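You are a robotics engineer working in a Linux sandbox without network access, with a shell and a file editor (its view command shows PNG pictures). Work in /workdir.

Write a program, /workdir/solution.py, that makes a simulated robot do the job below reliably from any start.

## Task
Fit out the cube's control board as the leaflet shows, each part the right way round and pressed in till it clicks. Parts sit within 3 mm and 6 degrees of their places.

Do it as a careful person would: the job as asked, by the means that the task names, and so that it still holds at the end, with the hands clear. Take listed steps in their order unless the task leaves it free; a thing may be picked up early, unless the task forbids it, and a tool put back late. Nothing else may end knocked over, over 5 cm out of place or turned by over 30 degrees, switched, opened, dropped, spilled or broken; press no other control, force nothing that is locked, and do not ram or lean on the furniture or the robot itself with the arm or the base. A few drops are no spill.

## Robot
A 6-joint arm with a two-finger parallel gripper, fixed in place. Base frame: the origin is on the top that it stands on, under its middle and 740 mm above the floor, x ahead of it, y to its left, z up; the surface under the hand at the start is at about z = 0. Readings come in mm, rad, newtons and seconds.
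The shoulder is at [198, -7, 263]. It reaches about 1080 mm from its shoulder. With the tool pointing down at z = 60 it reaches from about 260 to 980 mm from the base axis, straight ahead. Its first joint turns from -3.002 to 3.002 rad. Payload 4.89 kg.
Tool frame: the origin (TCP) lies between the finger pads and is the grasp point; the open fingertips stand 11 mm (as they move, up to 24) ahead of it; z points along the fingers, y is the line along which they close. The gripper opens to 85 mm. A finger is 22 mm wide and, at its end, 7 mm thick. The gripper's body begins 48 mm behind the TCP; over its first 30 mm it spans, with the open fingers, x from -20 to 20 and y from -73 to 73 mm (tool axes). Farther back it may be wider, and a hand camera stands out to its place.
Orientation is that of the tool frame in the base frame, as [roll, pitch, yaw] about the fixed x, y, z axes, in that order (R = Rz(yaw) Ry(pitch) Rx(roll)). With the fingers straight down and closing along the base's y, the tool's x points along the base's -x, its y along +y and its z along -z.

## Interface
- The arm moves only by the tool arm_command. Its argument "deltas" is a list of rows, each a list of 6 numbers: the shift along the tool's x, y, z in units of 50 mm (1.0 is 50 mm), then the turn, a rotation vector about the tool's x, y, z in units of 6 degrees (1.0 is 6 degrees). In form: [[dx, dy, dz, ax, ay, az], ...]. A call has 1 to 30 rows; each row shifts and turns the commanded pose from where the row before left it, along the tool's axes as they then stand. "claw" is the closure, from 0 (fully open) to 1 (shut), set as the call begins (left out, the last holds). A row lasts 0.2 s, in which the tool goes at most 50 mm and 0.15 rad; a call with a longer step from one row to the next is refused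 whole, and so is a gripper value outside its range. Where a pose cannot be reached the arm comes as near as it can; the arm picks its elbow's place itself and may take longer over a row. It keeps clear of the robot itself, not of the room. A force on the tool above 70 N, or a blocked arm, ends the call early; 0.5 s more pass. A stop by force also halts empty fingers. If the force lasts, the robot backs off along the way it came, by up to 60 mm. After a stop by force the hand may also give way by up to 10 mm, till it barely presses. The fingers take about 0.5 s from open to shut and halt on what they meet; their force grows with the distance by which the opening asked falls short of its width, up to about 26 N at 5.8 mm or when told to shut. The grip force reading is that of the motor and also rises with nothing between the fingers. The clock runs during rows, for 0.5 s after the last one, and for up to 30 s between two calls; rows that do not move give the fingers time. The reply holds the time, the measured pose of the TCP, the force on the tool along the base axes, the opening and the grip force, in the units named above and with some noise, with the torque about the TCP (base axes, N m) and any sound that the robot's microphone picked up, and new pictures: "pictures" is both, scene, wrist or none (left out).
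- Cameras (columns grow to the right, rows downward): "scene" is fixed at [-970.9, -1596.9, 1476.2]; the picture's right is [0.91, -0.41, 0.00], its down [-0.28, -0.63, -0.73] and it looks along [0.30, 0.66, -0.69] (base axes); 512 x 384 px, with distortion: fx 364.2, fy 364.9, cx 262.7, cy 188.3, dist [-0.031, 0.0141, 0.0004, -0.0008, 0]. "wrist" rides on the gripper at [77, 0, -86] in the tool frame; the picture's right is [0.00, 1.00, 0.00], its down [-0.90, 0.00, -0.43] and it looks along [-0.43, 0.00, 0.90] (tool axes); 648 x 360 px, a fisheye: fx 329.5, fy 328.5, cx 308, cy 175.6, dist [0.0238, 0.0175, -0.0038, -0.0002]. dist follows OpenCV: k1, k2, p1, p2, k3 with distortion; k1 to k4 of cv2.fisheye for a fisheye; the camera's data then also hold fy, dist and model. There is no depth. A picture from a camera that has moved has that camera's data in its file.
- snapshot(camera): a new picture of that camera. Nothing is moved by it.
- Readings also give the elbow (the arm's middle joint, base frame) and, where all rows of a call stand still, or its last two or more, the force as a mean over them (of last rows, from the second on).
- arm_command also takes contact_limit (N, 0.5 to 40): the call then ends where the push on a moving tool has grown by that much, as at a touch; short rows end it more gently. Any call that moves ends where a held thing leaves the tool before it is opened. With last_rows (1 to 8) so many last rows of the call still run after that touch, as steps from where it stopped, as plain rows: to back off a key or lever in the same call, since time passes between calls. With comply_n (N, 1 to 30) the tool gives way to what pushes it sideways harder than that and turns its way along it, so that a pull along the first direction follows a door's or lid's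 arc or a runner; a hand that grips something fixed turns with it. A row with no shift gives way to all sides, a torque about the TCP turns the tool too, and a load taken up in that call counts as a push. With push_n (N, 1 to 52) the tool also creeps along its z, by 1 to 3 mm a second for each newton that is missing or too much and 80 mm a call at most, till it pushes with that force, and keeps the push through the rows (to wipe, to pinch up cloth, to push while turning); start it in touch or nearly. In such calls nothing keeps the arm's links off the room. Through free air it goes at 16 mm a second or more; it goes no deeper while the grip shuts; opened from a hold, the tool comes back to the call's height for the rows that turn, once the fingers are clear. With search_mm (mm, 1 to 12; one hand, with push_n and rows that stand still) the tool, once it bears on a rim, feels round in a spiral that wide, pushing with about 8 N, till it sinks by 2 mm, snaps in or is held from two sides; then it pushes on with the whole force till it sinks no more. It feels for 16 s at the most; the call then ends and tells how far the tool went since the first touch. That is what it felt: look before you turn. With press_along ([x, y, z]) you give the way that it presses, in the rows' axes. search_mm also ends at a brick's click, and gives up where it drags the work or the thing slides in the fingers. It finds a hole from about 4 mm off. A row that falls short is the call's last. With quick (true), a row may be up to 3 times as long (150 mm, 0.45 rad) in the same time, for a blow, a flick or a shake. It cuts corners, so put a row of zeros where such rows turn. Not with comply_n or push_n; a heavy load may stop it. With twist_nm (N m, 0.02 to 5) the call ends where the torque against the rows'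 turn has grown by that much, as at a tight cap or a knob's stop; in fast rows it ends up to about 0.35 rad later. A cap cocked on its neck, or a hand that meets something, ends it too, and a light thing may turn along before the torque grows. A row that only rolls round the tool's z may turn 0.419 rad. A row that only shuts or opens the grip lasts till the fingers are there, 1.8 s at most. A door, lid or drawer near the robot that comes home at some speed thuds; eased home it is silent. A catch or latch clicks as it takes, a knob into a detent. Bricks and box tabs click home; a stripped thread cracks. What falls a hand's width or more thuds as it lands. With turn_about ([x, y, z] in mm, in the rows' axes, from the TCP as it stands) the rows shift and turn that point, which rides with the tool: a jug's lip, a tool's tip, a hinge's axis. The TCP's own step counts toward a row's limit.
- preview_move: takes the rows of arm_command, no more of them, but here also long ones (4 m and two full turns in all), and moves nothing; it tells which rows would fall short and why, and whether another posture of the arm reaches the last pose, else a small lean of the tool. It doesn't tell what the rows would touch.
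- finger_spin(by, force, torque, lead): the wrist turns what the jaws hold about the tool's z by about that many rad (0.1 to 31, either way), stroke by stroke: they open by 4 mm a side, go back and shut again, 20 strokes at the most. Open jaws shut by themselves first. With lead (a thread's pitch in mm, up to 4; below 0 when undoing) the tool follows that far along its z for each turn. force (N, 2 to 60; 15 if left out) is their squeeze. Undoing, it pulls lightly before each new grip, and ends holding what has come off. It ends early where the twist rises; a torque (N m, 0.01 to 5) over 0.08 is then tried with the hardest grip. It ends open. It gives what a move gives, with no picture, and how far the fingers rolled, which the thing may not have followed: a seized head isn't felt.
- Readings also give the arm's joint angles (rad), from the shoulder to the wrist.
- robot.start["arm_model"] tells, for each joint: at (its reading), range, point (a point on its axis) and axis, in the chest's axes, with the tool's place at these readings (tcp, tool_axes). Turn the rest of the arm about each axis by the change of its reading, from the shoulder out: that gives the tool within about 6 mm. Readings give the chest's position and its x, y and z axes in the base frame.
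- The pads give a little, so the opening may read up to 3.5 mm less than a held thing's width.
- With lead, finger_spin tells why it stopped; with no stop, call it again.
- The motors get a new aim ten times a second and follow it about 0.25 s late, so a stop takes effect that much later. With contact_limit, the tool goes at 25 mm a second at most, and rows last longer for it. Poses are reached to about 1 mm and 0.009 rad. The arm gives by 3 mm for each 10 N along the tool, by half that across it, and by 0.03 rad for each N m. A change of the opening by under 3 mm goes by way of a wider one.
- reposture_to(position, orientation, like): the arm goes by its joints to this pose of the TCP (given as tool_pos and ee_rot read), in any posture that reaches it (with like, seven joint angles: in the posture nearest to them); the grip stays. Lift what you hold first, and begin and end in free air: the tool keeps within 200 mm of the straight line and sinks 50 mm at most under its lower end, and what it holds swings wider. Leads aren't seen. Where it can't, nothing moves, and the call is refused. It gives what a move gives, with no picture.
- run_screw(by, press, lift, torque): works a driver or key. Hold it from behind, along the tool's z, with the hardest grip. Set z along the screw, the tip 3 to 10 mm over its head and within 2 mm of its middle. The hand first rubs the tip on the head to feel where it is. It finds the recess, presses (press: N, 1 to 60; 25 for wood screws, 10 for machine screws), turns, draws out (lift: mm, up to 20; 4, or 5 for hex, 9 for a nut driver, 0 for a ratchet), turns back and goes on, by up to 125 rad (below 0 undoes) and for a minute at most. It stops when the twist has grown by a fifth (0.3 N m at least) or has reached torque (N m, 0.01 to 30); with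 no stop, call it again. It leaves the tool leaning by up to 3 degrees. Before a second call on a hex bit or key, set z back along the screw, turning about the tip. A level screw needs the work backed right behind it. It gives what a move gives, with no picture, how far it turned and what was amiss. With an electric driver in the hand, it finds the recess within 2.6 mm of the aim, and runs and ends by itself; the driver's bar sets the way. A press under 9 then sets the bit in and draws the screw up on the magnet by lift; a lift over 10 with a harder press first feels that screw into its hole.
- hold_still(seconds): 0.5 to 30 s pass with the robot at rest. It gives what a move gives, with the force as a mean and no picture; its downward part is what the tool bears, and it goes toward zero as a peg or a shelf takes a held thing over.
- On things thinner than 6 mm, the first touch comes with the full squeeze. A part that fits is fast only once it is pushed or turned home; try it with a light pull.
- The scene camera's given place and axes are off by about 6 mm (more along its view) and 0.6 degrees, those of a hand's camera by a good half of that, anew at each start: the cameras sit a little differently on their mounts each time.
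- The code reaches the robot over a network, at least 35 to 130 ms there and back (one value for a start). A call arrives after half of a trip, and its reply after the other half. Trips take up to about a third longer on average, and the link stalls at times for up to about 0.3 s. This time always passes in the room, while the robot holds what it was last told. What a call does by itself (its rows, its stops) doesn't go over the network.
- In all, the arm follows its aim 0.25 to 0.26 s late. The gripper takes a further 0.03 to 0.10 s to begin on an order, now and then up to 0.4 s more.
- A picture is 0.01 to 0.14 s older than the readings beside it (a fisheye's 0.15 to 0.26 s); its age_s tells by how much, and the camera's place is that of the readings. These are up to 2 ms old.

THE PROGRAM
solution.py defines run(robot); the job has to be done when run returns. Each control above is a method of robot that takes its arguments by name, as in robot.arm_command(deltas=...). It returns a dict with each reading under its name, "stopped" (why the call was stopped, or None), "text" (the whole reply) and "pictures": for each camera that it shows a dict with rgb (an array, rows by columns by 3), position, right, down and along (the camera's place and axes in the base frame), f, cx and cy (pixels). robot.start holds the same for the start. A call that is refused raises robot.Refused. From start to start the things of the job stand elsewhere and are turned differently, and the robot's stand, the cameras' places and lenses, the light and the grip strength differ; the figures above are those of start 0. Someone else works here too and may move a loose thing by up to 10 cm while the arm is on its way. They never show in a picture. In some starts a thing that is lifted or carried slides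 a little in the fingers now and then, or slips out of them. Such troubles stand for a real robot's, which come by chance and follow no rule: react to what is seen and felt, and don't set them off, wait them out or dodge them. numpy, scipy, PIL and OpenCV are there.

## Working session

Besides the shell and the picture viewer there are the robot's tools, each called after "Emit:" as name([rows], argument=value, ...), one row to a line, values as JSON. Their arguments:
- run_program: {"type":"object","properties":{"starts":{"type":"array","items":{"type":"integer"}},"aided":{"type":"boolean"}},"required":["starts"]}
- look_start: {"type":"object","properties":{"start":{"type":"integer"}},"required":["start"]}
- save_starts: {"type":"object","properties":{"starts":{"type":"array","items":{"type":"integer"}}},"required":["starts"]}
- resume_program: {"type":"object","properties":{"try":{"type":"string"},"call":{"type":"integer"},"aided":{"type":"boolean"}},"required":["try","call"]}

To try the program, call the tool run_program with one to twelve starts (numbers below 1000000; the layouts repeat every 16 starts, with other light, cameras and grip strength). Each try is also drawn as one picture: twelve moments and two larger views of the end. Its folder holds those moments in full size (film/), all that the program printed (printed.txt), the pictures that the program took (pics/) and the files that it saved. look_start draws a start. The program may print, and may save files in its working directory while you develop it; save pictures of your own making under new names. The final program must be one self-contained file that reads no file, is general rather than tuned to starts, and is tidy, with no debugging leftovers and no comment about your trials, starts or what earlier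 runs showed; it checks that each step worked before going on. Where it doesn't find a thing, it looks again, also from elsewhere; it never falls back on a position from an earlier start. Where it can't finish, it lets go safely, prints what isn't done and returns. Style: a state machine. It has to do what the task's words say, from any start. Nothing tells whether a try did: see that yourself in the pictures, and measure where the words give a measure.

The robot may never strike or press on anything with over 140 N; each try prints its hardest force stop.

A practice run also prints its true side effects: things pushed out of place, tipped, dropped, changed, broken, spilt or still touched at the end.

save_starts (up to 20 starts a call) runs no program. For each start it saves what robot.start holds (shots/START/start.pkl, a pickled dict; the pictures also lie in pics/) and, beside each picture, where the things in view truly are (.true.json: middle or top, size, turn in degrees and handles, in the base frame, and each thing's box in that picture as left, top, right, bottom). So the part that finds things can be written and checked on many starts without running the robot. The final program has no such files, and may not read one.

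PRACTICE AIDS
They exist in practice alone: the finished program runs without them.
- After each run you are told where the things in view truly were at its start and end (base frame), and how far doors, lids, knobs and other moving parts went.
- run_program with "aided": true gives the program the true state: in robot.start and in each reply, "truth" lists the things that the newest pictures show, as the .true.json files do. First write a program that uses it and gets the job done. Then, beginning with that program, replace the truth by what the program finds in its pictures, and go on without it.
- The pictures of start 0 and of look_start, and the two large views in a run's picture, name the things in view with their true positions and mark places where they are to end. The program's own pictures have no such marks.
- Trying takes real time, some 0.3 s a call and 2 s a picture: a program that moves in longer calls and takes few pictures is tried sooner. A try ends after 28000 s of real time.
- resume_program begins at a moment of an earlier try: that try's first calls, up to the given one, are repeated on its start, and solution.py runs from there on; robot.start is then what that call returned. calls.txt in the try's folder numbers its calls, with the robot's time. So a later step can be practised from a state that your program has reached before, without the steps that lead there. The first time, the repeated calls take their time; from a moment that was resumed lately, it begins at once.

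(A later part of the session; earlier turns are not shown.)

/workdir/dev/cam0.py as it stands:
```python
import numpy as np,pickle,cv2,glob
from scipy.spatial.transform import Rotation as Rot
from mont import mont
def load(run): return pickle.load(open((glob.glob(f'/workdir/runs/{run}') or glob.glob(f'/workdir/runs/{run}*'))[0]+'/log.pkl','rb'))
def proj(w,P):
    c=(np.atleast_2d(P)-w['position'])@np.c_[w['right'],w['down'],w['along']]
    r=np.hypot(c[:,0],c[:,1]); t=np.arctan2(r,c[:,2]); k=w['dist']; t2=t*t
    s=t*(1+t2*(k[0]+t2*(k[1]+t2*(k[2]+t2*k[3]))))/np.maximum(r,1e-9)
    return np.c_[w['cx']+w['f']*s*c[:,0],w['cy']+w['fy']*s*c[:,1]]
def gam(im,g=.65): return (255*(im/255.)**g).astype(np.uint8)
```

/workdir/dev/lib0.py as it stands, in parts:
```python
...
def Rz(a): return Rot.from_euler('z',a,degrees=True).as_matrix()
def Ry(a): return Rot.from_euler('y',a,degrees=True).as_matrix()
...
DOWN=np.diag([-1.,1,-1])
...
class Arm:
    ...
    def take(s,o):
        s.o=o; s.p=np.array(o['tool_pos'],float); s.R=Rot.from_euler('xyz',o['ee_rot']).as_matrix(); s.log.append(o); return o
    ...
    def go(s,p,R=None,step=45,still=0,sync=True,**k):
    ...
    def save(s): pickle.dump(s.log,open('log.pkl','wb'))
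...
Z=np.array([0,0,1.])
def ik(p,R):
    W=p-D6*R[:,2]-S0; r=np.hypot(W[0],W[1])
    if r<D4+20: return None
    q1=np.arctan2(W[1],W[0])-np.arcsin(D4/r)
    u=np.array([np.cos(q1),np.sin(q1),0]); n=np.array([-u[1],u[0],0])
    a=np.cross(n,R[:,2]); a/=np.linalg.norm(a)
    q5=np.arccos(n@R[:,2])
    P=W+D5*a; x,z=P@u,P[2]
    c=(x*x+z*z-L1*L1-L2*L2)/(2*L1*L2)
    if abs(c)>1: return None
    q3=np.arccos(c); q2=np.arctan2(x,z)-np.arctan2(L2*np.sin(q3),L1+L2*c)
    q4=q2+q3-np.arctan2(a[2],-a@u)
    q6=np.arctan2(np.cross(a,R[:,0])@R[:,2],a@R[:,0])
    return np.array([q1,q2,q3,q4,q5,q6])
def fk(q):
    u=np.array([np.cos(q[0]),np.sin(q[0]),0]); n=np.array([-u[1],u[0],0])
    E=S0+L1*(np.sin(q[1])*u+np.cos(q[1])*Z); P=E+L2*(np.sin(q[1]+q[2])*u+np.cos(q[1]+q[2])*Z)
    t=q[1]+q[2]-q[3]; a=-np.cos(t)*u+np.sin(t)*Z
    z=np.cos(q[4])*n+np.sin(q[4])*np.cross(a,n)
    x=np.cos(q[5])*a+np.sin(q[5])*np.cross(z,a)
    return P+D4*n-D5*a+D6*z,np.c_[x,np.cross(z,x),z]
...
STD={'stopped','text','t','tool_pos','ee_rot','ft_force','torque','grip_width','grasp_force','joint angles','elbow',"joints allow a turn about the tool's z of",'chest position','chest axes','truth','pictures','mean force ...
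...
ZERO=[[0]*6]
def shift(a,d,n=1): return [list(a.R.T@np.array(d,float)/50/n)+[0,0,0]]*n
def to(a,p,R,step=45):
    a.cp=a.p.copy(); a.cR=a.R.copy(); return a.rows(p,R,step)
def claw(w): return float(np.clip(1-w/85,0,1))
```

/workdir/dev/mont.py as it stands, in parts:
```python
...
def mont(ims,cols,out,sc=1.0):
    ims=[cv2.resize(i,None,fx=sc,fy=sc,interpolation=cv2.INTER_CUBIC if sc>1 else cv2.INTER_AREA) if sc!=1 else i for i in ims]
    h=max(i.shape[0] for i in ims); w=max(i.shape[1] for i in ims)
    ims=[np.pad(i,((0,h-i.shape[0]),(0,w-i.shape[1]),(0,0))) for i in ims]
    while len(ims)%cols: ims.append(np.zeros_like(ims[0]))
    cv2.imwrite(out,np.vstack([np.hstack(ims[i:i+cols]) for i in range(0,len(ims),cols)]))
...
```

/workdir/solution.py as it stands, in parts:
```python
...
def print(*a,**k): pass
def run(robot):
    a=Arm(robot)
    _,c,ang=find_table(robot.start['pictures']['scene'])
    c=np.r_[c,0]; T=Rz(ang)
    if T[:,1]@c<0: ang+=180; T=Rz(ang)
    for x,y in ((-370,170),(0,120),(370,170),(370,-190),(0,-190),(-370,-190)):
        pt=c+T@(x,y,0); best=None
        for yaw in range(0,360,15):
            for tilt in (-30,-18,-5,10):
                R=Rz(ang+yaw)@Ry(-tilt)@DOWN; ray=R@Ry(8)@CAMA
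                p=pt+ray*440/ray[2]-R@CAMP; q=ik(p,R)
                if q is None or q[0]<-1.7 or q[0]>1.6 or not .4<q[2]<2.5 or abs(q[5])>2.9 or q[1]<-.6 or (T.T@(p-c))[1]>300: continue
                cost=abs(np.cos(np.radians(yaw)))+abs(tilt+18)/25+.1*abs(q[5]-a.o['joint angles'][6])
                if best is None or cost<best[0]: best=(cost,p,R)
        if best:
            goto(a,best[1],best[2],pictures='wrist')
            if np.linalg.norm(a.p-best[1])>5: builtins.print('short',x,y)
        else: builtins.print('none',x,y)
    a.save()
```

View /workdir/pics/a.png

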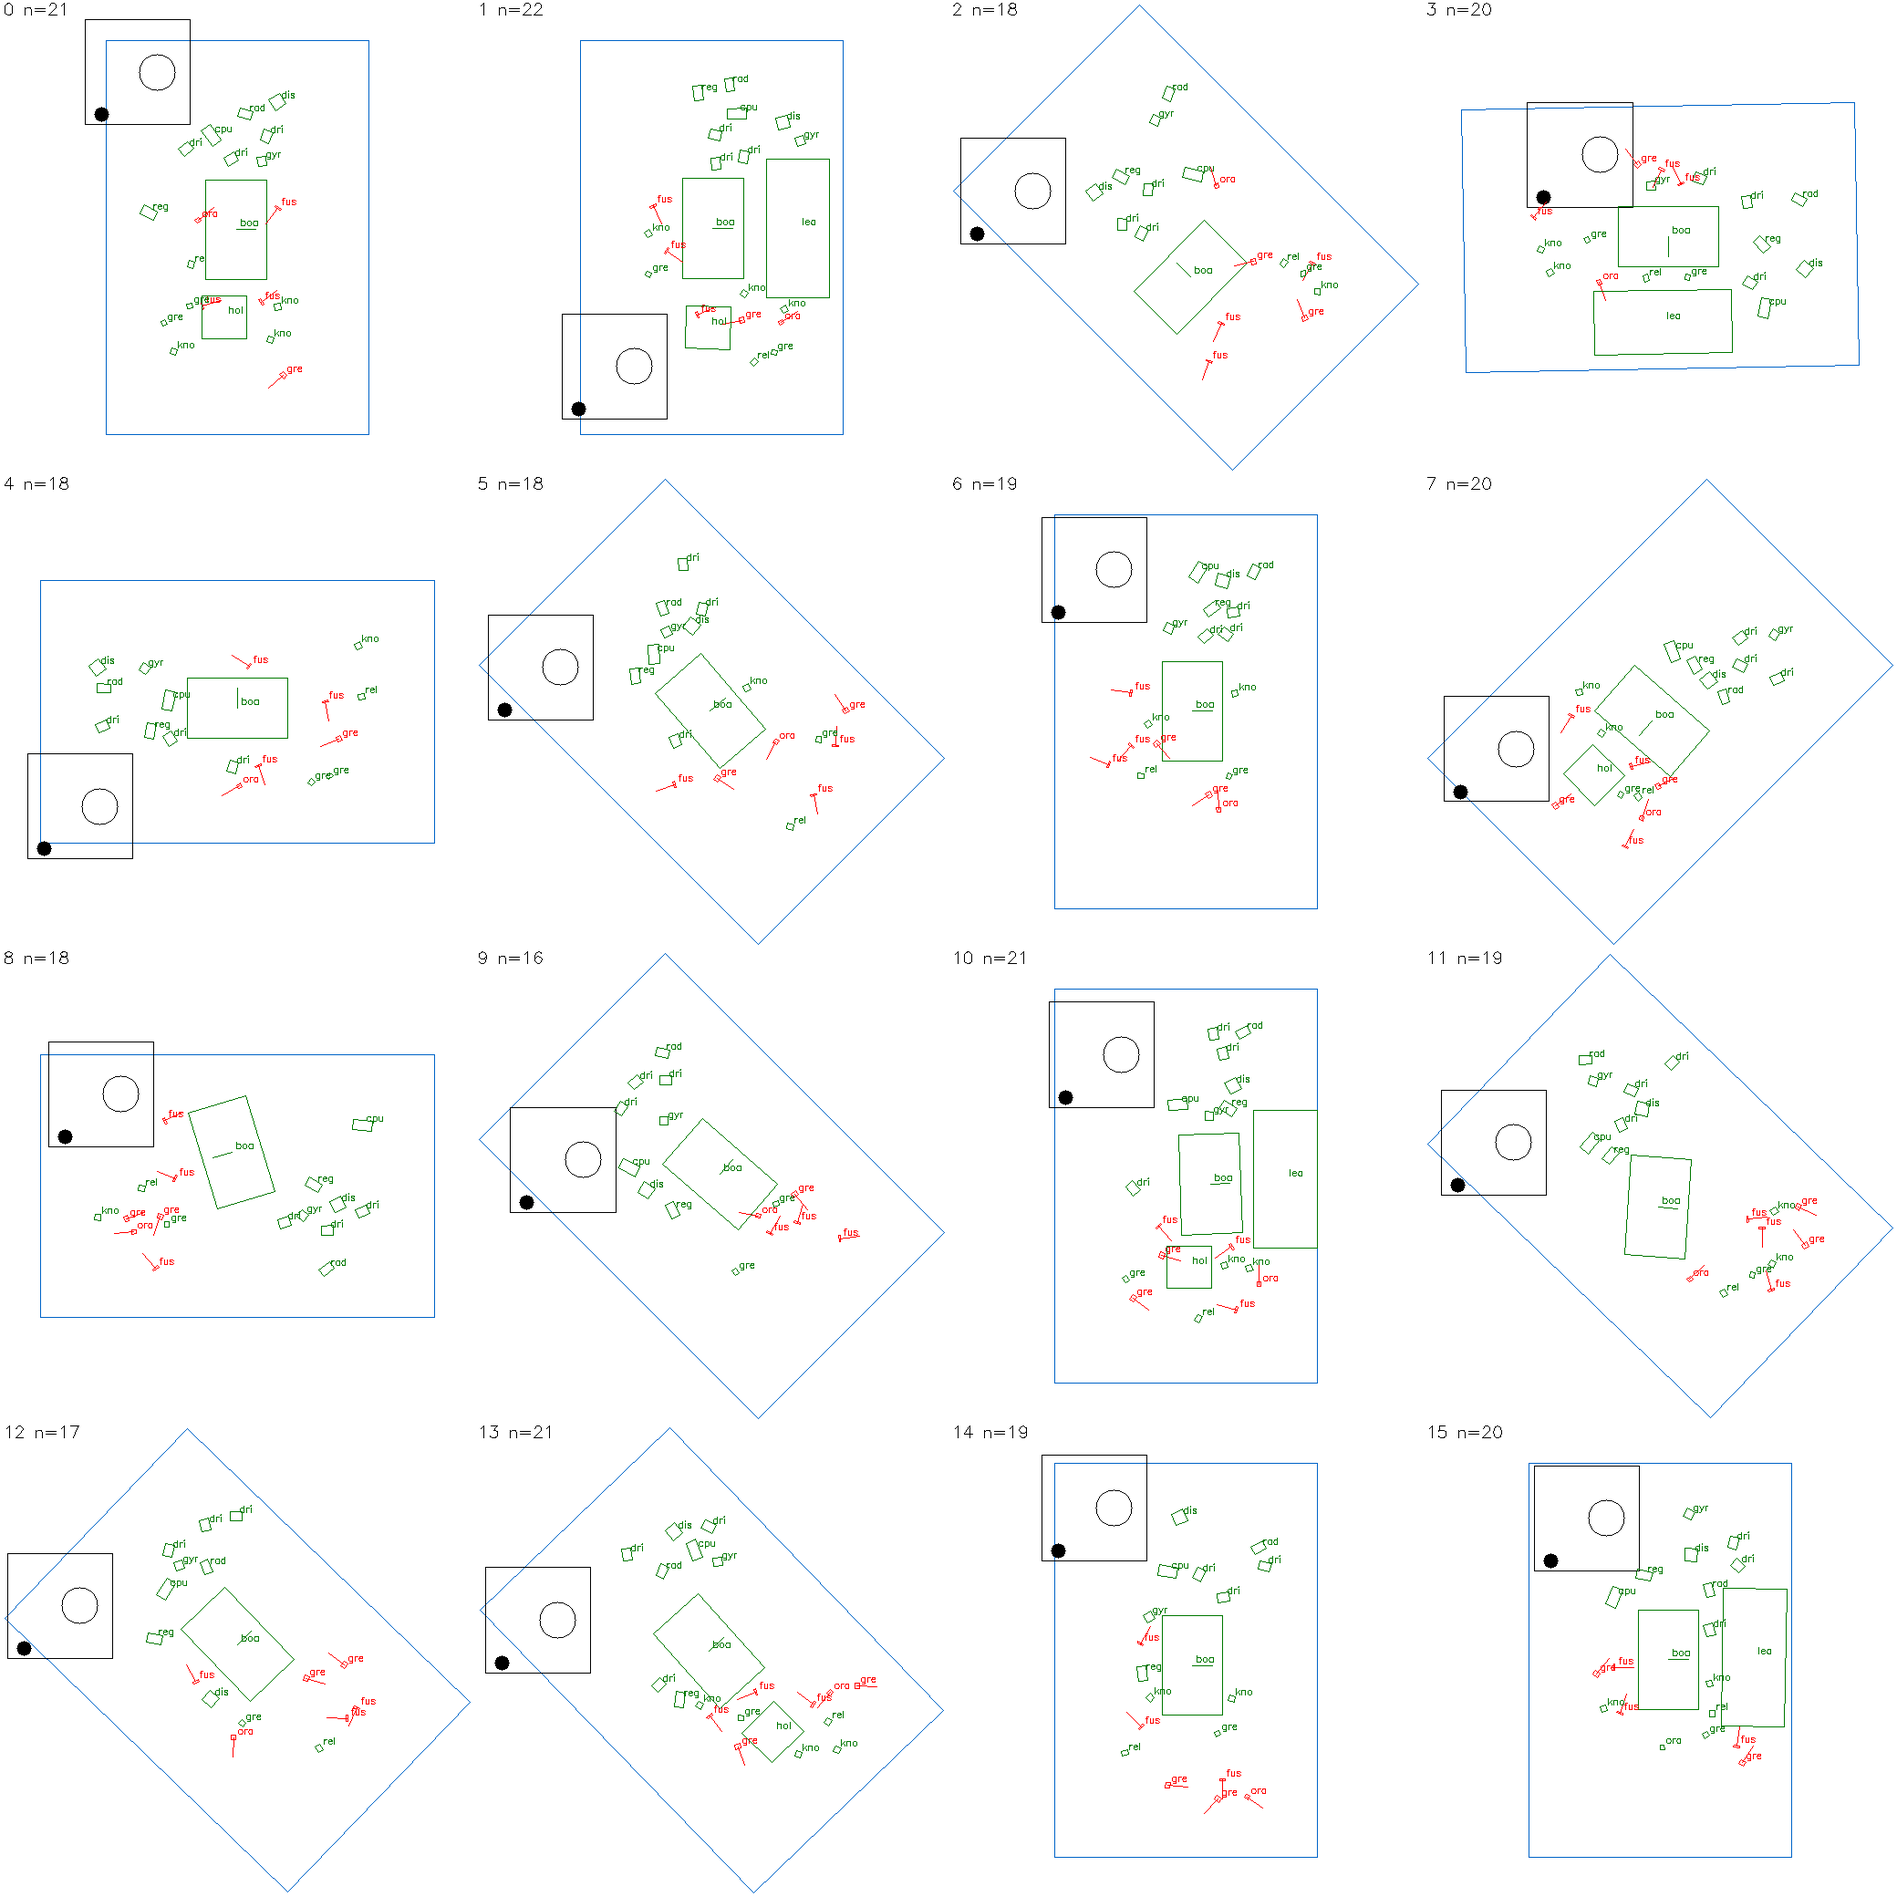

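```bash
cd /workdir/dev; cat mont.py; cat dims1.py | head -70; python - <<'E'
from cam0 import *
ims=[]
for s in (3,7):
    L=load(f'00[78]_start{s}')
    ims+= [gam(o['pictures']['wrist']['rgb'],.8)[...,::-1] for o in L if 'wrist' in o['pictures']][:6]
    print(len(ims))
mont(ims,3,'../pics/a.png')
E
```

```text
import sys,cv2,numpy as np,glob
def mont(ims,cols,out,sc=1.0):
    ims=[cv2.resize(i,None,fx=sc,fy=sc,interpolation=cv2.INTER_CUBIC if sc>1 else cv2.INTER_AREA) if sc!=1 else i for i in ims]
    h=max(i.shape[0] for i in ims); w=max(i.shape[1] for i in ims)
    ims=[np.pad(i,((0,h-i.shape[0]),(0,w-i.shape[1]),(0,0))) for i in ims]
    while len(ims)%cols: ims.append(np.zeros_like(ims[0]))
    cv2.imwrite(out,np.vstack([np.hstack(ims[i:i+cols]) for i in range(0,len(ims),cols)]))
if __name__=='__main__':
    run,idx,cols,sc=sys.argv[1],eval(sys.argv[2]),int(sys.argv[3]),float(sys.argv[4])
    fs=sorted(glob.glob(glob.glob(f'/workdir/runs/{run}*')[0]+'/pics/*wrist.png'))
    ims=[cv2.imread(fs[i]) for i in idx]
    if len(sys.argv)>6: ims=[i[::-1,::-1].copy() for i in ims]
    for i,im in zip(idx,ims): cv2.putText(im,str(i)+' '+fs[i].split('/')[-1][:3],(3,14),0,.5,(0,255,255),1)
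    mont(ims,cols,'/workdir/pics/'+sys.argv[5]+'.png',sc)
from vis0 import *
L=load('004'); ims=[]
def go(name,fn,P,idx,c,r,step=.14):
    ps=[Patch(corr(L[i]['pictures']['wrist'],CAL0),np.array(c,float),r,step) for i in idx]
    print(name,end=': '); P=fitdims(fn,P,ps,8); ims.extend(overlay(*fn(**P),p) for p in ps); return P
def block(n,w,d,h,ph,pw,pd,py,kw,kd,sy,hz,hh):
    return Model([box('g',0,0,ph,h,w,d),box('g',0,py,0,ph,pw,pd),box('g',0,py+pd/2+kd/2,0.5,ph,kw,kd)]+[cyl('s',5*(i-(n-1)/2),sy,h,h+.1,3.6) for i in range(n)]+[box('k',5*(i-(n-1)/2),-d/2,hz-hh/2,hz+hh/2,3.2,.1) for i in range(n)])
go('green',lambda x,y,a,**k:(block(3,**k),*pose(x,y,0,a)),dict(x=159,y=-713,a=11/3,w=17,d=14,h=24,ph=9,pw=15,pd=7,py=1.5,kw=3,kd=2,sy=-1.5,hz=14,hh=5),[70,71,72,73,74],(159,-713,12),20)
RX=Rot.from_euler('x',90,degrees=True).as_matrix()
go('orange',lambda x,y,z,a,**k:(block(2,hz=14,hh=5,**k),*pose(x,y,z,a,RX,(0,0,12))),dict(x=184,y=-451,z=7,a=129/3,w=12,d=14,h=24,ph=9,pw=10,pd=7,py=1.5,kw=3,kd=2,sy=-1.5),[59,60,61,63],(184,-451,7),20)
go('relay',lambda x,y,a,w,d,h,ph,pw,pd,py,kd:(Model([box('g',0,0,ph,h,w,d),box('k',0,py,0,ph,pw,pd),box('k',0,py+pd/2+kd/2,0.5,ph,3,kd)]),*pose(x,y,0,a)),dict(x=162,y=-586,a=-108/3,w=20,d=16,h=26,ph=9,pw=14,pd=10,py=0,kd=2),[64,66,67,68],(162,-586,13),22)
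go('fuse',lambda x,y,z,a,tl,w,d,h,ph,pw,pd,cw,cd,ch:(Model([box('y',0,0,ph,h-ch,w,d),box('y',0,0,h-ch,h,cw,cd),box('s',0,0,0,ph,pw,pd)]),*pose(x,y,z,a,Rot.from_euler('x',tl*4,degrees=True).as_matrix(),(0,0,10.5))),dict(x=376,y=-700,z=2.2,a=127/3,tl=86/4,w=18.5,d=4,h=21,ph=9,pw=15,pd=1,cw=19,cd=5.2,ch=2),[76,77,78,79,80],(376,-700,3),18)
go('knob',lambda x,y,d,h:(Model([cyl('y',0,0,0,h,d)]),*pose(x,y,0,0)),dict(x=426,y=-715,d=18,h=16),[81,83,84,85],(426,-715,8),18)
mont(ims,6,'../pics/a.png')
5
11
```

View /workdir/pics/a.png

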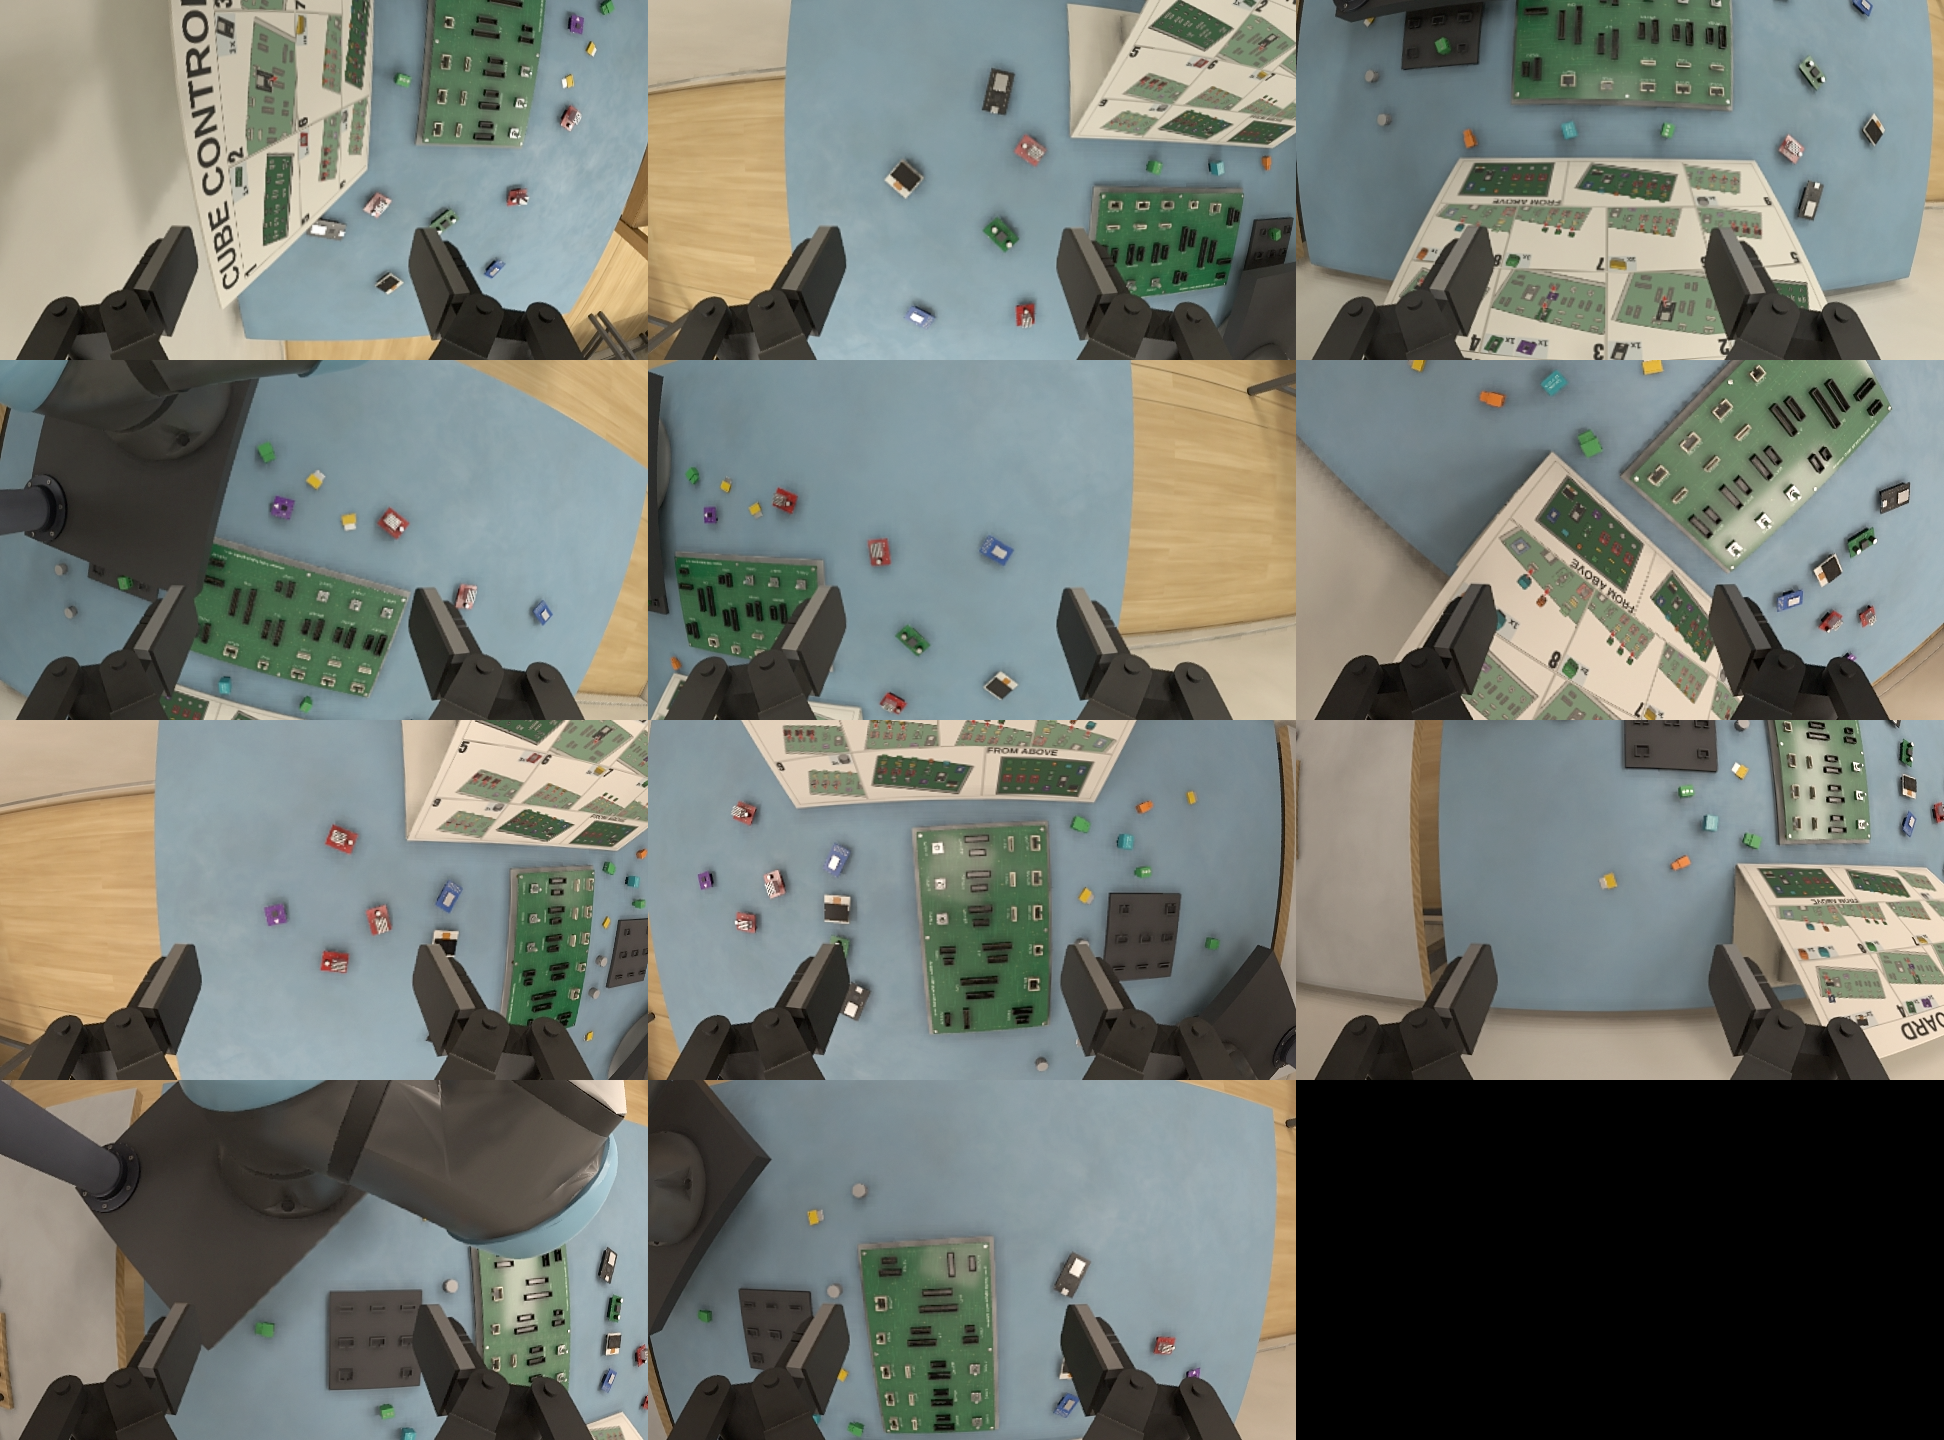

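Emit:
look_start(start=3)

```text
t: 0.0
tool_pos: [343.9, -493.9, 346.1]
ee_rot: [3.141, 0.0, 3.141]
ft_force: [0.6, -0.6, 0.4]
torque: [0.02, 0.01, 0.04]
grip_width: 85.1
grasp_force: 0.1
joint angles: [-1.286, 0.173, 0.0, 1.639, 1.812, 1.571, -1.286]
elbow: [84.2, -68.7, 682.7]
chest position: [0.0, 0.1, 262.9]
chest axes: [[1.0, 0.0, 0.0], [0.0, 1.0, 0.0], [0.0, 0.0, 1.0]]
pictures: runs/009_start3/pics/000_scene.png, runs/009_start3/pics/000_wrist.png
```

```bash
cd /workdir/dev; ls ../runs/007_start3 ../runs/007_start3/film; python - <<'E'
from cam0 import *
import glob
ims=[cv2.imread(f) for f in sorted(glob.glob('../runs/007_start3/film/*'))]
print([i.shape for i in ims])
L=load('007_start3')
s=cv2.resize(L[0]['pictures']['scene']['rgb'][...,::-1],None,fx=2,fy=2,interpolation=cv2.INTER_CUBIC)
mont([s]+[cv2.resize(i,(1024,768)) for i in (ims[0],ims[-2],ims[-1])],2,'../pics/a.png',.8)
E
```

```text
../runs/007_start3:
calls.txt
film
film.png
log.pkl
pics
printed.txt
solution.py

../runs/007_start3/film:
00_0s.png
01_0s.png
02_6s.png
03_6s.png
04_6s.png
05_12s.png
06_12s.png
07_19s.png
08_19s.png
09_19s.png
10_23s.png
11_23s.png
[(400, 640, 3), (400, 640, 3), (400, 640, 3), (400, 640, 3), (400, 640, 3), (400, 640, 3), (400, 640, 3), (400, 640, 3), (400, 640, 3), (400, 640, 3), (400, 640, 3), (400, 640, 3)]
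```

View /workdir/pics/a.png

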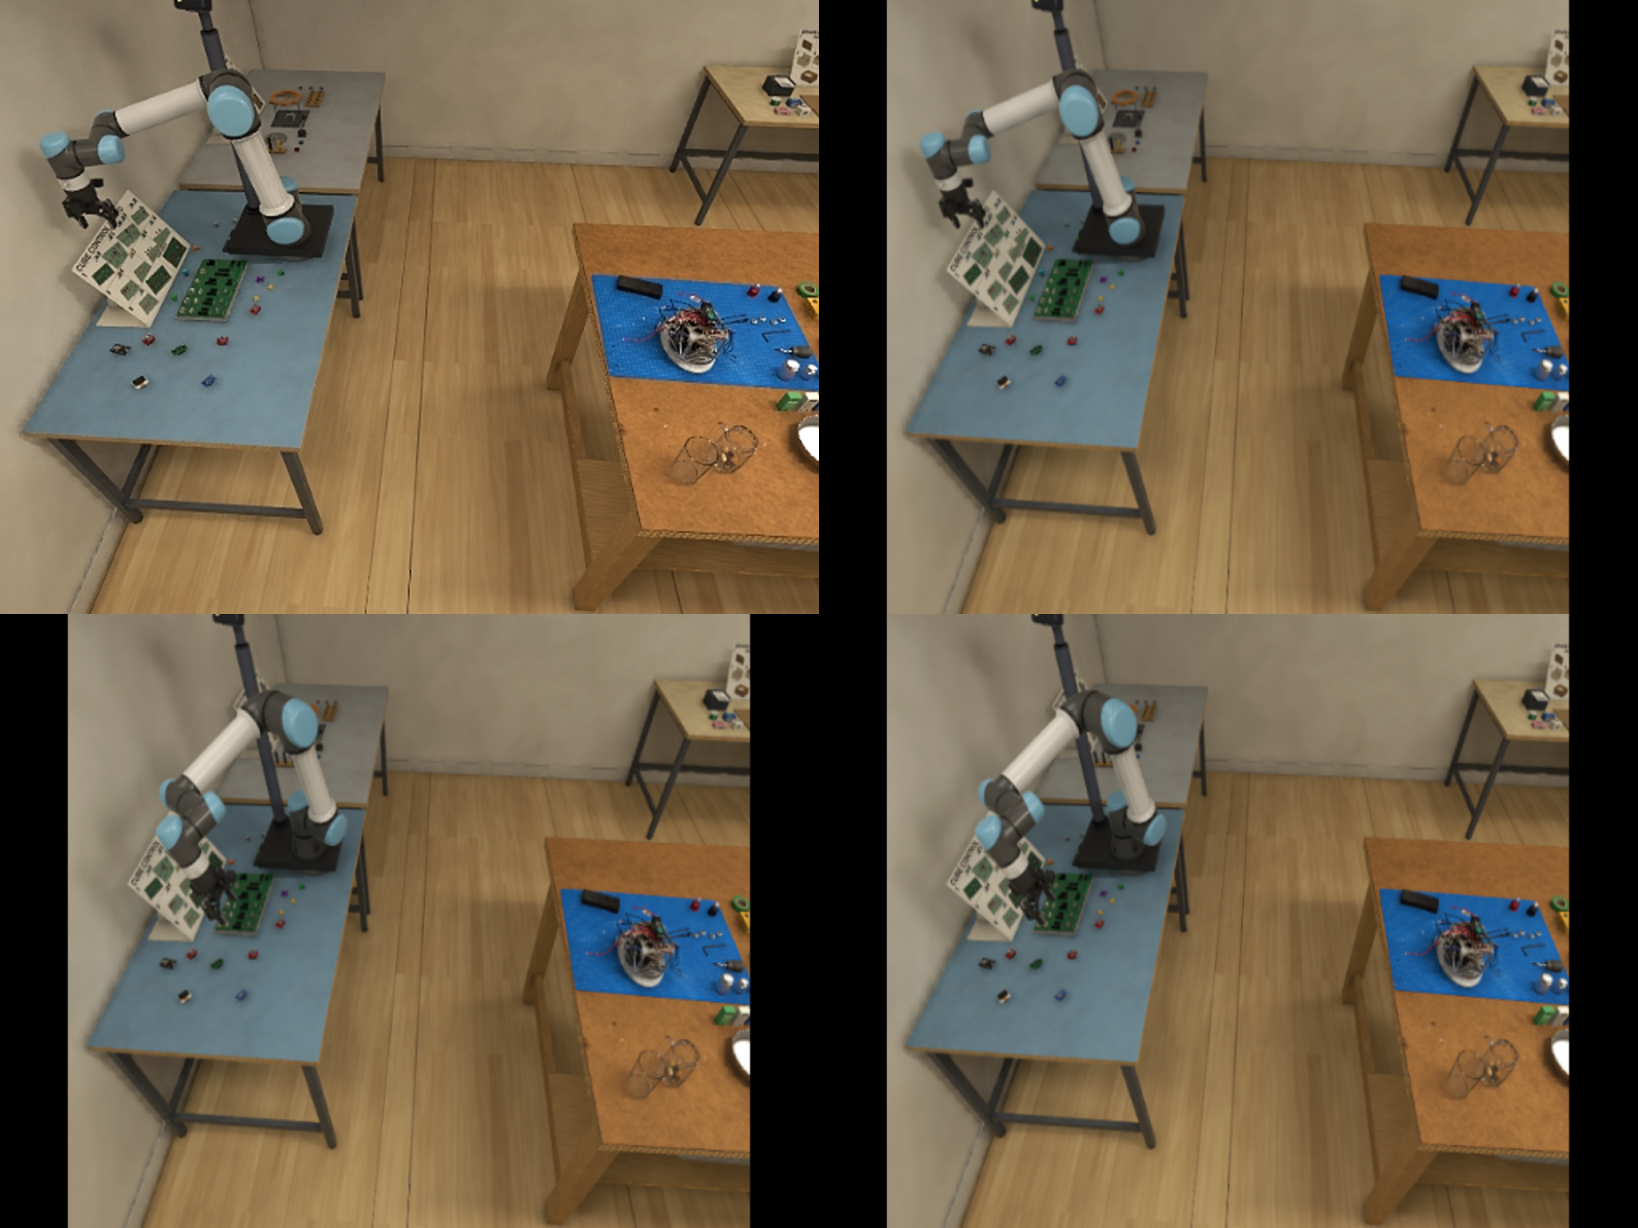

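```bash
cd /workdir
python - <<'E'
src=open('dev/lib0.py').read()
src=src.replace("def ik(p,R):","def ik(p,R,fl=1):").replace("a=np.cross(n,R[:,2]); a/=np.linalg.norm(a)\n    q5=np.arccos(n@R[:,2])","a=fl*np.cross(n,R[:,2]); a/=np.linalg.norm(a)\n    q5=fl*np.arccos(n@R[:,2])").replace("q4=q2+q3-np.arctan2(a[2],-a@u)","q4=(q2+q3-np.arctan2(a[2],-a@u)+1.33)%(2*np.pi)-1.33")
src+='''
LO=np.array([-2.967,-1.658,.035,-1.152,-2.967,-3.054]); HI=np.array([2.967,1.955,2.862,4.765,2.967,3.054])
def Q(a): return np.delete(np.array(a.o['joint angles']),2)
def jrows(a,qs):
    a.cp=a.p.copy(); a.cR=a.R.copy(); rows=[]; q0=ik(a.p,a.R,np.sign(Q(a)[4]))
    for q1 in qs:
        n=int(np.ceil(max(abs(q1-q0)[:3].sum()/.06,abs(q1-q0).sum()/0.135,1)))
        for i in range(1,n+1): rows+=a.rows(*fk(q0+(q1-q0)*i/n),49,.149)
        q0=q1
    return rows
def jgo(a,qs,**k):
    rows=jrows(a,[np.array(q,float) for q in qs])+[[0]*6]
    while len(rows)>30:
        a.take(a.r.arm_command(deltas=rows[:30])); rows=rows[30:]
    o=a.take(a.r.arm_command(deltas=rows,**k))
    if abs(Q(a)-qs[-1]).max()>.03: print('jgo off',np.round(qs[-1],2),Q(a),o['stopped'])
'''
open('dev/lib0.py','w').write(src)
open('solution.py','w').write(src+'''
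def run(robot):
    a=Arm(robot); rng=np.random.default_rng(1); out={}
    HA=np.array([-.25,.2,1.5,1.7,np.pi/2,0])
    a.go(a.p+(0,0,60)); jgo(a,[HA],claw=claw(20))
    sup=[]
    for az,tilts in ((0,(0,30,40,50,60,75)),(180,(45,60,68,74,80)),(90,(45,60,75)),(40,(45,60,75)),(-40,(45,60,75)),(140,(60,75))):
        for t in tilts:
            R=Ry(-t)@DOWN@Rz(-az)
            dn=R.T@(0,0,-1.)
            pts=np.array([(x,y,24.5) for x in(-11,11) for y in (-18,18)]+[(x,y,z) for x in (60,105) for y in (-62,62) for z in (-65,-110)]+[(-70,y,-70) for y in (-45,45)]+[(0,y,-30) for y in (-65,65)])
            h=(pts@dn).max()+10; p=np.array([900,-30,h])
            q=ik(p+(0,0,60),R)
            if q is None or (q<LO).any() or (q>HI).any(): print('skip',az,t,q); continue
            jgo(a,[q]); a.take(robot.arm_command(deltas=to(a,p,R)))
            o=a.take(robot.arm_command(deltas=shift(a,(0,0,-min(h,85)),29),contact_limit=3))
            h=o['tool_pos'][2]
            o2=a.take(robot.arm_command(deltas=shift(a,(0,0,-1.5))+ZERO*5))
            print('az',az,'tilt',t,'dn',np.round(a.R.T@(0,0,-1.),3),'h',h,bool(o['stopped']),o2['tool_pos'][2],np.round(a.R.T@o2['mean force'],1),np.round(a.R.T@o2['torque'],2))
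            a.take(robot.arm_command(deltas=shift(a,(0,0,170),4)))
    jgo(a,[HA])
    data=[]
    def sample(q0,fl,N):
        k=0
        while k<N:
            r=rng.uniform(130,480); an=rng.uniform(-2.4,2.0)
            p=np.array([60+r*np.cos(an),r*np.sin(an),rng.choice([25,40,80,150,300])])
            b=rng.uniform(0,360); R=Rz(b)@Ry(rng.choice([0,0,15,30,45,60]))@Rz(rng.uniform(0,360))@DOWN
            q=ik(p,R,fl)
            if q is None or (q<LO+.05).any() or (q>HI-.05).any(): continue
            k+=1; s=1-(1-np.arange(1,31)/30)**1.5
            a.cp=a.p.copy(); a.cR=a.R.copy(); rows=[]
            for x in s: rows+=a.rows(*fk(q0+(q-q0)*x),1000,3)
            try: o=robot.preview_move(deltas=rows)
            except robot.Refused as e: print(e); continue
            data.append((q0,q,o.get('would fall short')))
    sample(HA,1,350)
    t0=a.o['t']
    HB=np.array([-.25,-.05,2.2,2.15-np.pi,-np.pi/2,0])
    jgo(a,[(-.25,.1,1.7,.4,.19,0),(-.25,.1,1.7,.4,-.21,0),HB]); print('switch',Q(a),a.o['t']-t0)
    if Q(a)[4]<0: sample(HB,-1,450)
    pickle.dump(data,open('prev.pkl','wb'))
    for q in (HA,HB,HA):
        p,R=fk(q); t0=robot.hold_still(seconds=.5)['t']
        try: o=a.take(robot.reposture_to(position=list(p),orientation=list(Rot.from_matrix(R).as_euler('xyz')),like=list(np.insert(q,2,0)))); print('repost',Q(a),o['t']-t0)
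        except robot.Refused as e: print(e)
    a.save()
''')
E
```

```text
(no output)
```

Emit:
run_program(starts=[4], aided=true)

```text
start 4: the program ran to its end; ended at 315 s after 913 calls; force stops 0; side effects: none; picture: runs/010_start4/film.png
truly, at the start (base frame, mm): control board middle [480.0, 300.0, 19.0], turned 0.0 degrees; black processor module middle [271.0, 322.0, 7.0], turned -13.0 degrees; green regulator module middle [215.0, 230.0, 11.0], turned 168.0 degrees; purple gyro module middle [197.0, 419.0, 7.0], turned -36.0 degrees; blue radio module middle [73.0, 360.0, 7.0], turned 89.0 degrees; white display module middle [53.0, 423.0, 8.0], turned 38.0 degrees; red driver module middle [69.0, 244.0, 13.0], turned 115.0 degrees; red driver module middle [274.0, 206.0, 13.0], turned -147.0 degrees; red driver module middle [465.0, 120.0, 13.0], turned 163.0 degrees; yellow fuse middle [515.0, 427.0, 2.0], turned -123.0 degrees; yellow fuse middle [543.0, 123.0, 2.0], turned 21.0 degrees; yellow fuse middle [747.0, 319.0, 12.0], turned 10.0 degrees; green terminal block middle [704.0, 73.0, 12.0], turned 51.0 degrees; green terminal block middle [760.0, 92.0, 12.0], turned -138.0 degrees; green terminal block middle [789.0, 206.0, 7.0], turned -67.0 degrees; orange terminal block middle [486.0, 62.0, 7.0], turned -60.0 degrees
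truly, at the end (base frame, mm): control board middle [480.0, 300.0, 19.0], turned 0.0 degrees; black processor module middle [271.0, 322.0, 7.0], turned -13.0 degrees; green regulator module middle [215.0, 230.0, 11.0], turned 168.0 degrees; purple gyro module middle [197.0, 419.0, 7.0], turned -36.0 degrees; blue radio module middle [73.0, 360.0, 7.0], turned 89.0 degrees; white display module middle [53.0, 423.0, 8.0], turned 38.0 degrees; red driver module middle [274.0, 206.0, 13.0], turned -147.0 degrees; red driver module middle [465.0, 120.0, 13.0], turned 163.0 degrees; yellow fuse middle [515.0, 427.0, 2.0], turned -123.0 degrees; yellow fuse middle [543.0, 123.0, 2.0], turned 21.0 degrees; yellow fuse middle [747.0, 319.0, 12.0], turned 10.0 degrees; green terminal block middle [704.0, 73.0, 12.0], turned 51.0 degrees; green terminal block middle [760.0, 92.0, 12.0], turned -138.0 degrees; green terminal block middle [789.0, 206.0, 7.0], turned -67.0 degrees; orange terminal block middle [486.0, 62.0, 7.0], turned -60.0 degrees; teal relay middle [857.0, 334.0, 13.0], turned 12.0 degrees
1 t 1.1 aim [442.  -55.9 381.6] err [-1.3 -0.3 -0.6] [ 0.   -0.11  0.11] F [-0.4, -0.5, 0.1] w 85.2 0.1 None 
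az 0 tilt 0 dn [0.    0.004 1.   ] h 24.3 True 24.3 [ 0.7 -0.1 -2.5] [-0.04  0.03 -0.04]
az 0 tilt 30 dn [ 0.502 -0.001  0.865] h 26.4 True 26.3 [-1.5  0.1 -2.1] [ 0.05  0.02 -0.03]
az 0 tilt 40 dn [0.647 0.001 0.763] h 25.8 True 25.7 [-2.2 -0.1 -3.5] [-0.   -0.02  0.01]
az 0 tilt 50 dn [ 0.768 -0.001  0.641] h 24.0 True 23.8 [-2.   0.7 -4. ] [ 0.    0.01 -0.  ]
az 0 tilt 60 dn [ 0.862 -0.005  0.506] h 33.1 True 32.4 [-2.6 -0.  -1. ] [ 0.03  0.32 -0.03]
az 0 tilt 75 dn [0.969 0.001 0.247] h 115.9 True 114.8 [-0.1 -0.   0.2] [-0.01  0.01 -0.01]
az 180 tilt 45 dn [-0.71  -0.     0.705] h 24.7 True 24.7 [ 1.9 -0.2 -1.6] [ 0.01  0.03 -0.01]
az 180 tilt 60 dn [-0.872 -0.002  0.49 ] h 48.1 True 46.5 [ 0.  -0.2  0. ] [ 0.   -0.02 -0.01]
az 180 tilt 68 dn [-0.932 -0.005  0.363] h 84.9 True 83.1 [-0.1 -0.3  0.1] [0.03 0.02 0.01]
skip 180 74 [-0.27152917  1.1454723   1.52619611  3.95316461  1.31003617  3.0650039 ]
skip 180 80 [-0.27413045  1.18920818  1.48994703  4.06879344  1.30093554  3.09279979]
az 90 tilt 45 dn [-0.     0.709  0.706] h 28.0 True 27.8 [-0.1 -2.  -3.6] [-0.03 -0.06 -0.02]
az 90 tilt 60 dn [0.005 0.866 0.501] h 44.3 True 42.4 [ 0.2 -0.1 -0.2] [0.01 0.01 0.03]
az 90 tilt 75 dn [-0.007  0.97   0.244] h 117.5 True 115.8 [ 0.3 -0.1  0. ] [-0.05 -0.01 -0.01]
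az 40 tilt 45 dn [0.541 0.456 0.707] h 30.0 True 29.9 [-1.2 -0.8 -1.7] [-0.01 -0.    0.02]
az 40 tilt 60 dn [0.666 0.56  0.492] h 33.6 True 35.1 [ 0. -0.  0.] [-0.   -0.   -0.01]
az 40 tilt 75 dn [0.741 0.623 0.252] h 114.8 True 113.2 [-0.   0.  -0.1] [-0.   -0.03  0.03]
az -40 tilt 45 dn [ 0.539 -0.453  0.71 ] h 29.9 True 29.6 [-0.2  1.5 -3.5] [0.03 0.01 0.06]
az -40 tilt 60 dn [ 0.669 -0.558  0.491] h 47.7 True 45.7 [0.1 0.  0. ] [0.01 0.01 0.  ]
az -40 tilt 75 dn [ 0.745 -0.618  0.251] h 115.5 True 114.5 [-0.2 -0.1  0.2] [-0.    0.   -0.02]
az 140 tilt 60 dn [-0.666  0.559  0.494] h 46.9 True 46.0 [-0.1 -0.1 -0.1] [0.01 0.01 0.02]
az 140 tilt 75 dn [-0.748  0.616  0.246] h 116.9 True 115.3 [0.1 0.2 0. ] [ 0.02  0.01 -0.01]
switch [-0.244 -0.054  2.196 -1.    -1.571  0.009] 34.79999999999998
repost [-0.251  0.201  1.497  1.695  1.567  0.002] 4.2000000000000455
repost [-0.251 -0.052  2.201 -0.99  -1.573  0.   ] 4.400000000000034
repost [-0.251  0.201  1.499  1.698  1.569  0.003] 4.400000000000034
```

```bash
cd /workdir/dev; python - <<'E'
from cam0 import *
from lib0 import *
L=load('010')
for i,o in enumerate(L):
    ex={k:v for k,v in o.items() if k not in STD}
    if 16<i<45: print(i,o['t'],o['tool_pos'],o['joint angles'][4],(o['stopped'] or '')[:110],str(ex)[:150])
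D=pickle.load(open('../runs/010_start4/prev.pkl','rb'))
import re,collections
print(collections.Counter(re.sub(r'[\d.,]+ ?','',(d[2] or ''))[:150] for d in D))
print([d[2] for d in D if d[2]][:3])
E
```

```text
17 38.2 [900.4, -30.3, 193.2] 2.958  {}
18 40.1 [899.3, -31.1, 107.4] 3.381  {}
19 41.1 [900.5, -27.9, 48.3] 3.457  {}
20 45.2 [898.3, -28.9, 24.0] 3.491 stopped in row 18: the force on the tool changed by as much as was asked; the commanded pose now lies on the r {'stopped in row 18': "the force on the tool changed by as much as was asked; the commanded pose now lies on the row's line, as far along as the tool 
21 46.9 [899.2, -29.5, 23.8] 3.491  {}
22 48.3 [903.0, -30.6, 193.9] 3.231  {}
23 50.0 [898.0, -29.0, 125.6] 3.616  {}
24 51.0 [899.9, -30.4, 69.1] 3.69  {}
25 55.1 [899.7, -30.8, 33.1] 3.721 stopped in row 18: the force on the tool changed by as much as was asked; the commanded pose now lies on the r {'stopped in row 18': "the force on the tool changed by as much as was asked; the commanded pose now lies on the row's line, as far along as the tool 
26 56.8 [900.8, -30.3, 32.4] 3.712  {}
27 58.2 [898.9, -32.3, 199.4] 3.503  {}
28 60.1 [900.6, -26.7, 155.9] 3.929  {}
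29 62.2 [901.7, -31.8, 114.7] 3.978 stopped in row 2: the arm was blocked (forearm on something outside); the commanded pose is now the measured o {'the forearm leant on something, up to 35 N': '', 'stops so far': 1, 'stopped in row 2': 'the arm was blocked (forearm on something outside); the com
30 65.0 [902.3, -33.8, 115.9] 3.983 stopped in row 8: the arm was blocked (forearm on something outside); the commanded pose is now the measured o {'the forearm leant on something, up to 77 N': '', 'hardest press of base, trunk or arm so far': '74 N', 'stops so far': 2, 'stopped in row 8': 'the a
31 66.8 [902.5, -33.8, 114.8] 3.985  {'hardest press of base, trunk or arm so far': '74 N', 'stops so far': 2}
32 68.2 [901.8, -35.2, 285.6] 3.751  {'hardest press of base, trunk or arm so far': '74 N', 'stops so far': 2}
33 74.7 [900.5, -29.2, 95.8] 3.262  {'hardest press of base, trunk or arm so far': '74 N', 'stops so far': 2}
34 75.8 [899.0, -32.6, 34.0] 3.348  {'hardest press of base, trunk or arm so far': '74 N', 'stops so far': 2}
35 78.2 [900.4, -29.0, 24.7] 3.356 stopped in row 9: the force on the tool changed by as much as was asked; the commanded pose now lies on the ro {'hardest press of base, trunk or arm so far': '74 N', 'stops so far': 2, 'stopped in row 9': "the force on the tool changed by as much as was asked; 
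36 80.0 [900.4, -29.0, 24.7] 3.358  {'hardest press of base, trunk or arm so far': '74 N', 'stops so far': 2}
37 81.3 [899.8, -27.3, 192.4] 3.101  {'hardest press of base, trunk or arm so far': '74 N', 'stops so far': 2}
38 83.7 [900.7, -31.8, 96.7] 3.644  {'hardest press of base, trunk or arm so far': '74 N', 'stops so far': 2}
39 84.7 [900.5, -28.3, 35.1] 3.725  {'hardest press of base, trunk or arm so far': '74 N', 'stops so far': 2}
40 87.3 [901.5, -30.0, 48.1] 3.719 stopped in row 7: the arm was blocked (forearm on something outside); the commanded pose is now the measured o {'the forearm leant on something, up to 80 N': '', 'hardest press of base, trunk or arm so far': '79 N', 'stops so far': 3, 'stopped in row 7': 'the a
41 89.1 [901.4, -29.9, 46.5] 3.721  {'hardest press of base, trunk or arm so far': '79 N', 'stops so far': 3}
42 90.5 [901.8, -29.4, 217.6] 3.482  {'hardest press of base, trunk or arm so far': '79 N', 'stops so far': 3}
43 92.4 [900.0, -30.1, 106.9] 3.831  {'hardest press of base, trunk or arm so far': '79 N', 'stops so far': 3}
44 94.3 [900.9, -29.6, 81.6] 3.861 stopped in row 2: the arm was blocked (forearm on something outside); the commanded pose is now the measured o {'the forearm leant on something, up to 55 N': '', 'hardest press of base, trunk or arm so far': '79 N', 'stops so far': 4, 'stopped in row 2': 'the a
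Counter({'': 567, "row (row : the arm would meet the robot's body; short by mm and rad; no clear posture reaches the last pose from here; it does with the tool turned by": 146, "row (row : the arm would meet the robot's body; short by mm and rad; no clear posture reaches the last pose from here)": 65, "row (row : the arm would meet the robot's body; short by mm and rad; another posture of the arm reaches the last pose)": 22})
["row 27, 28, 29, 30 (row 27: the arm would meet the robot's body; short by 10.0 mm and 0.052 rad; no clear posture reaches the last pose from here; it does with the tool turned by [-0.035, 0.454, 0.262] rad about the base axes)", "row 17, 18, 19, 20, 21, 22, 23, 24, 25, 26, 27, 28, 29, 30 (row 17: the arm would meet the robot's body; short by 24.0 mm and 0.052 rad; another posture of the arm reaches the last pose)", "row 17, 18, 19, 20, 21, 22, 23, 24, 25, 26, 27, 28, 29, 30 (row 17: the arm would meet the robot's body; short by 21.0 mm and 0.07 rad; no clear posture reaches the last pose from here)"]
```

```bash
cd /workdir/dev; python - <<'E'
from cam0 import *
ims=[]
for s,i in ((3,3),(7,4),(7,5)):
    L=load(f'00[78]_start{s}'); w=[o['pictures']['wrist'] for o in L if 'wrist' in o['pictures']][i]
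    g=np.arange(-250,250,1.); X,Y=np.meshgrid(g,-g)
    uv=proj(w,np.c_[X.ravel(),Y.ravel(),100+0*X.ravel()]).astype(np.float32).reshape(500,500,2)
    im=gam(cv2.remap(w['rgb'],uv,None,cv2.INTER_CUBIC),.6)[...,::-1].copy()
    for k in range(0,500,50): im[k,::3]=(0,0,255); im[::3,k]=(0,0,255)
    ims.append(im); print(w['position'])
mont(ims,3,'../pics/a.png')
E
```

```text
[244.5 -66.7 439.9]
[172.3 -82.8 439.5]
[362.5 243.9 434.6]
```

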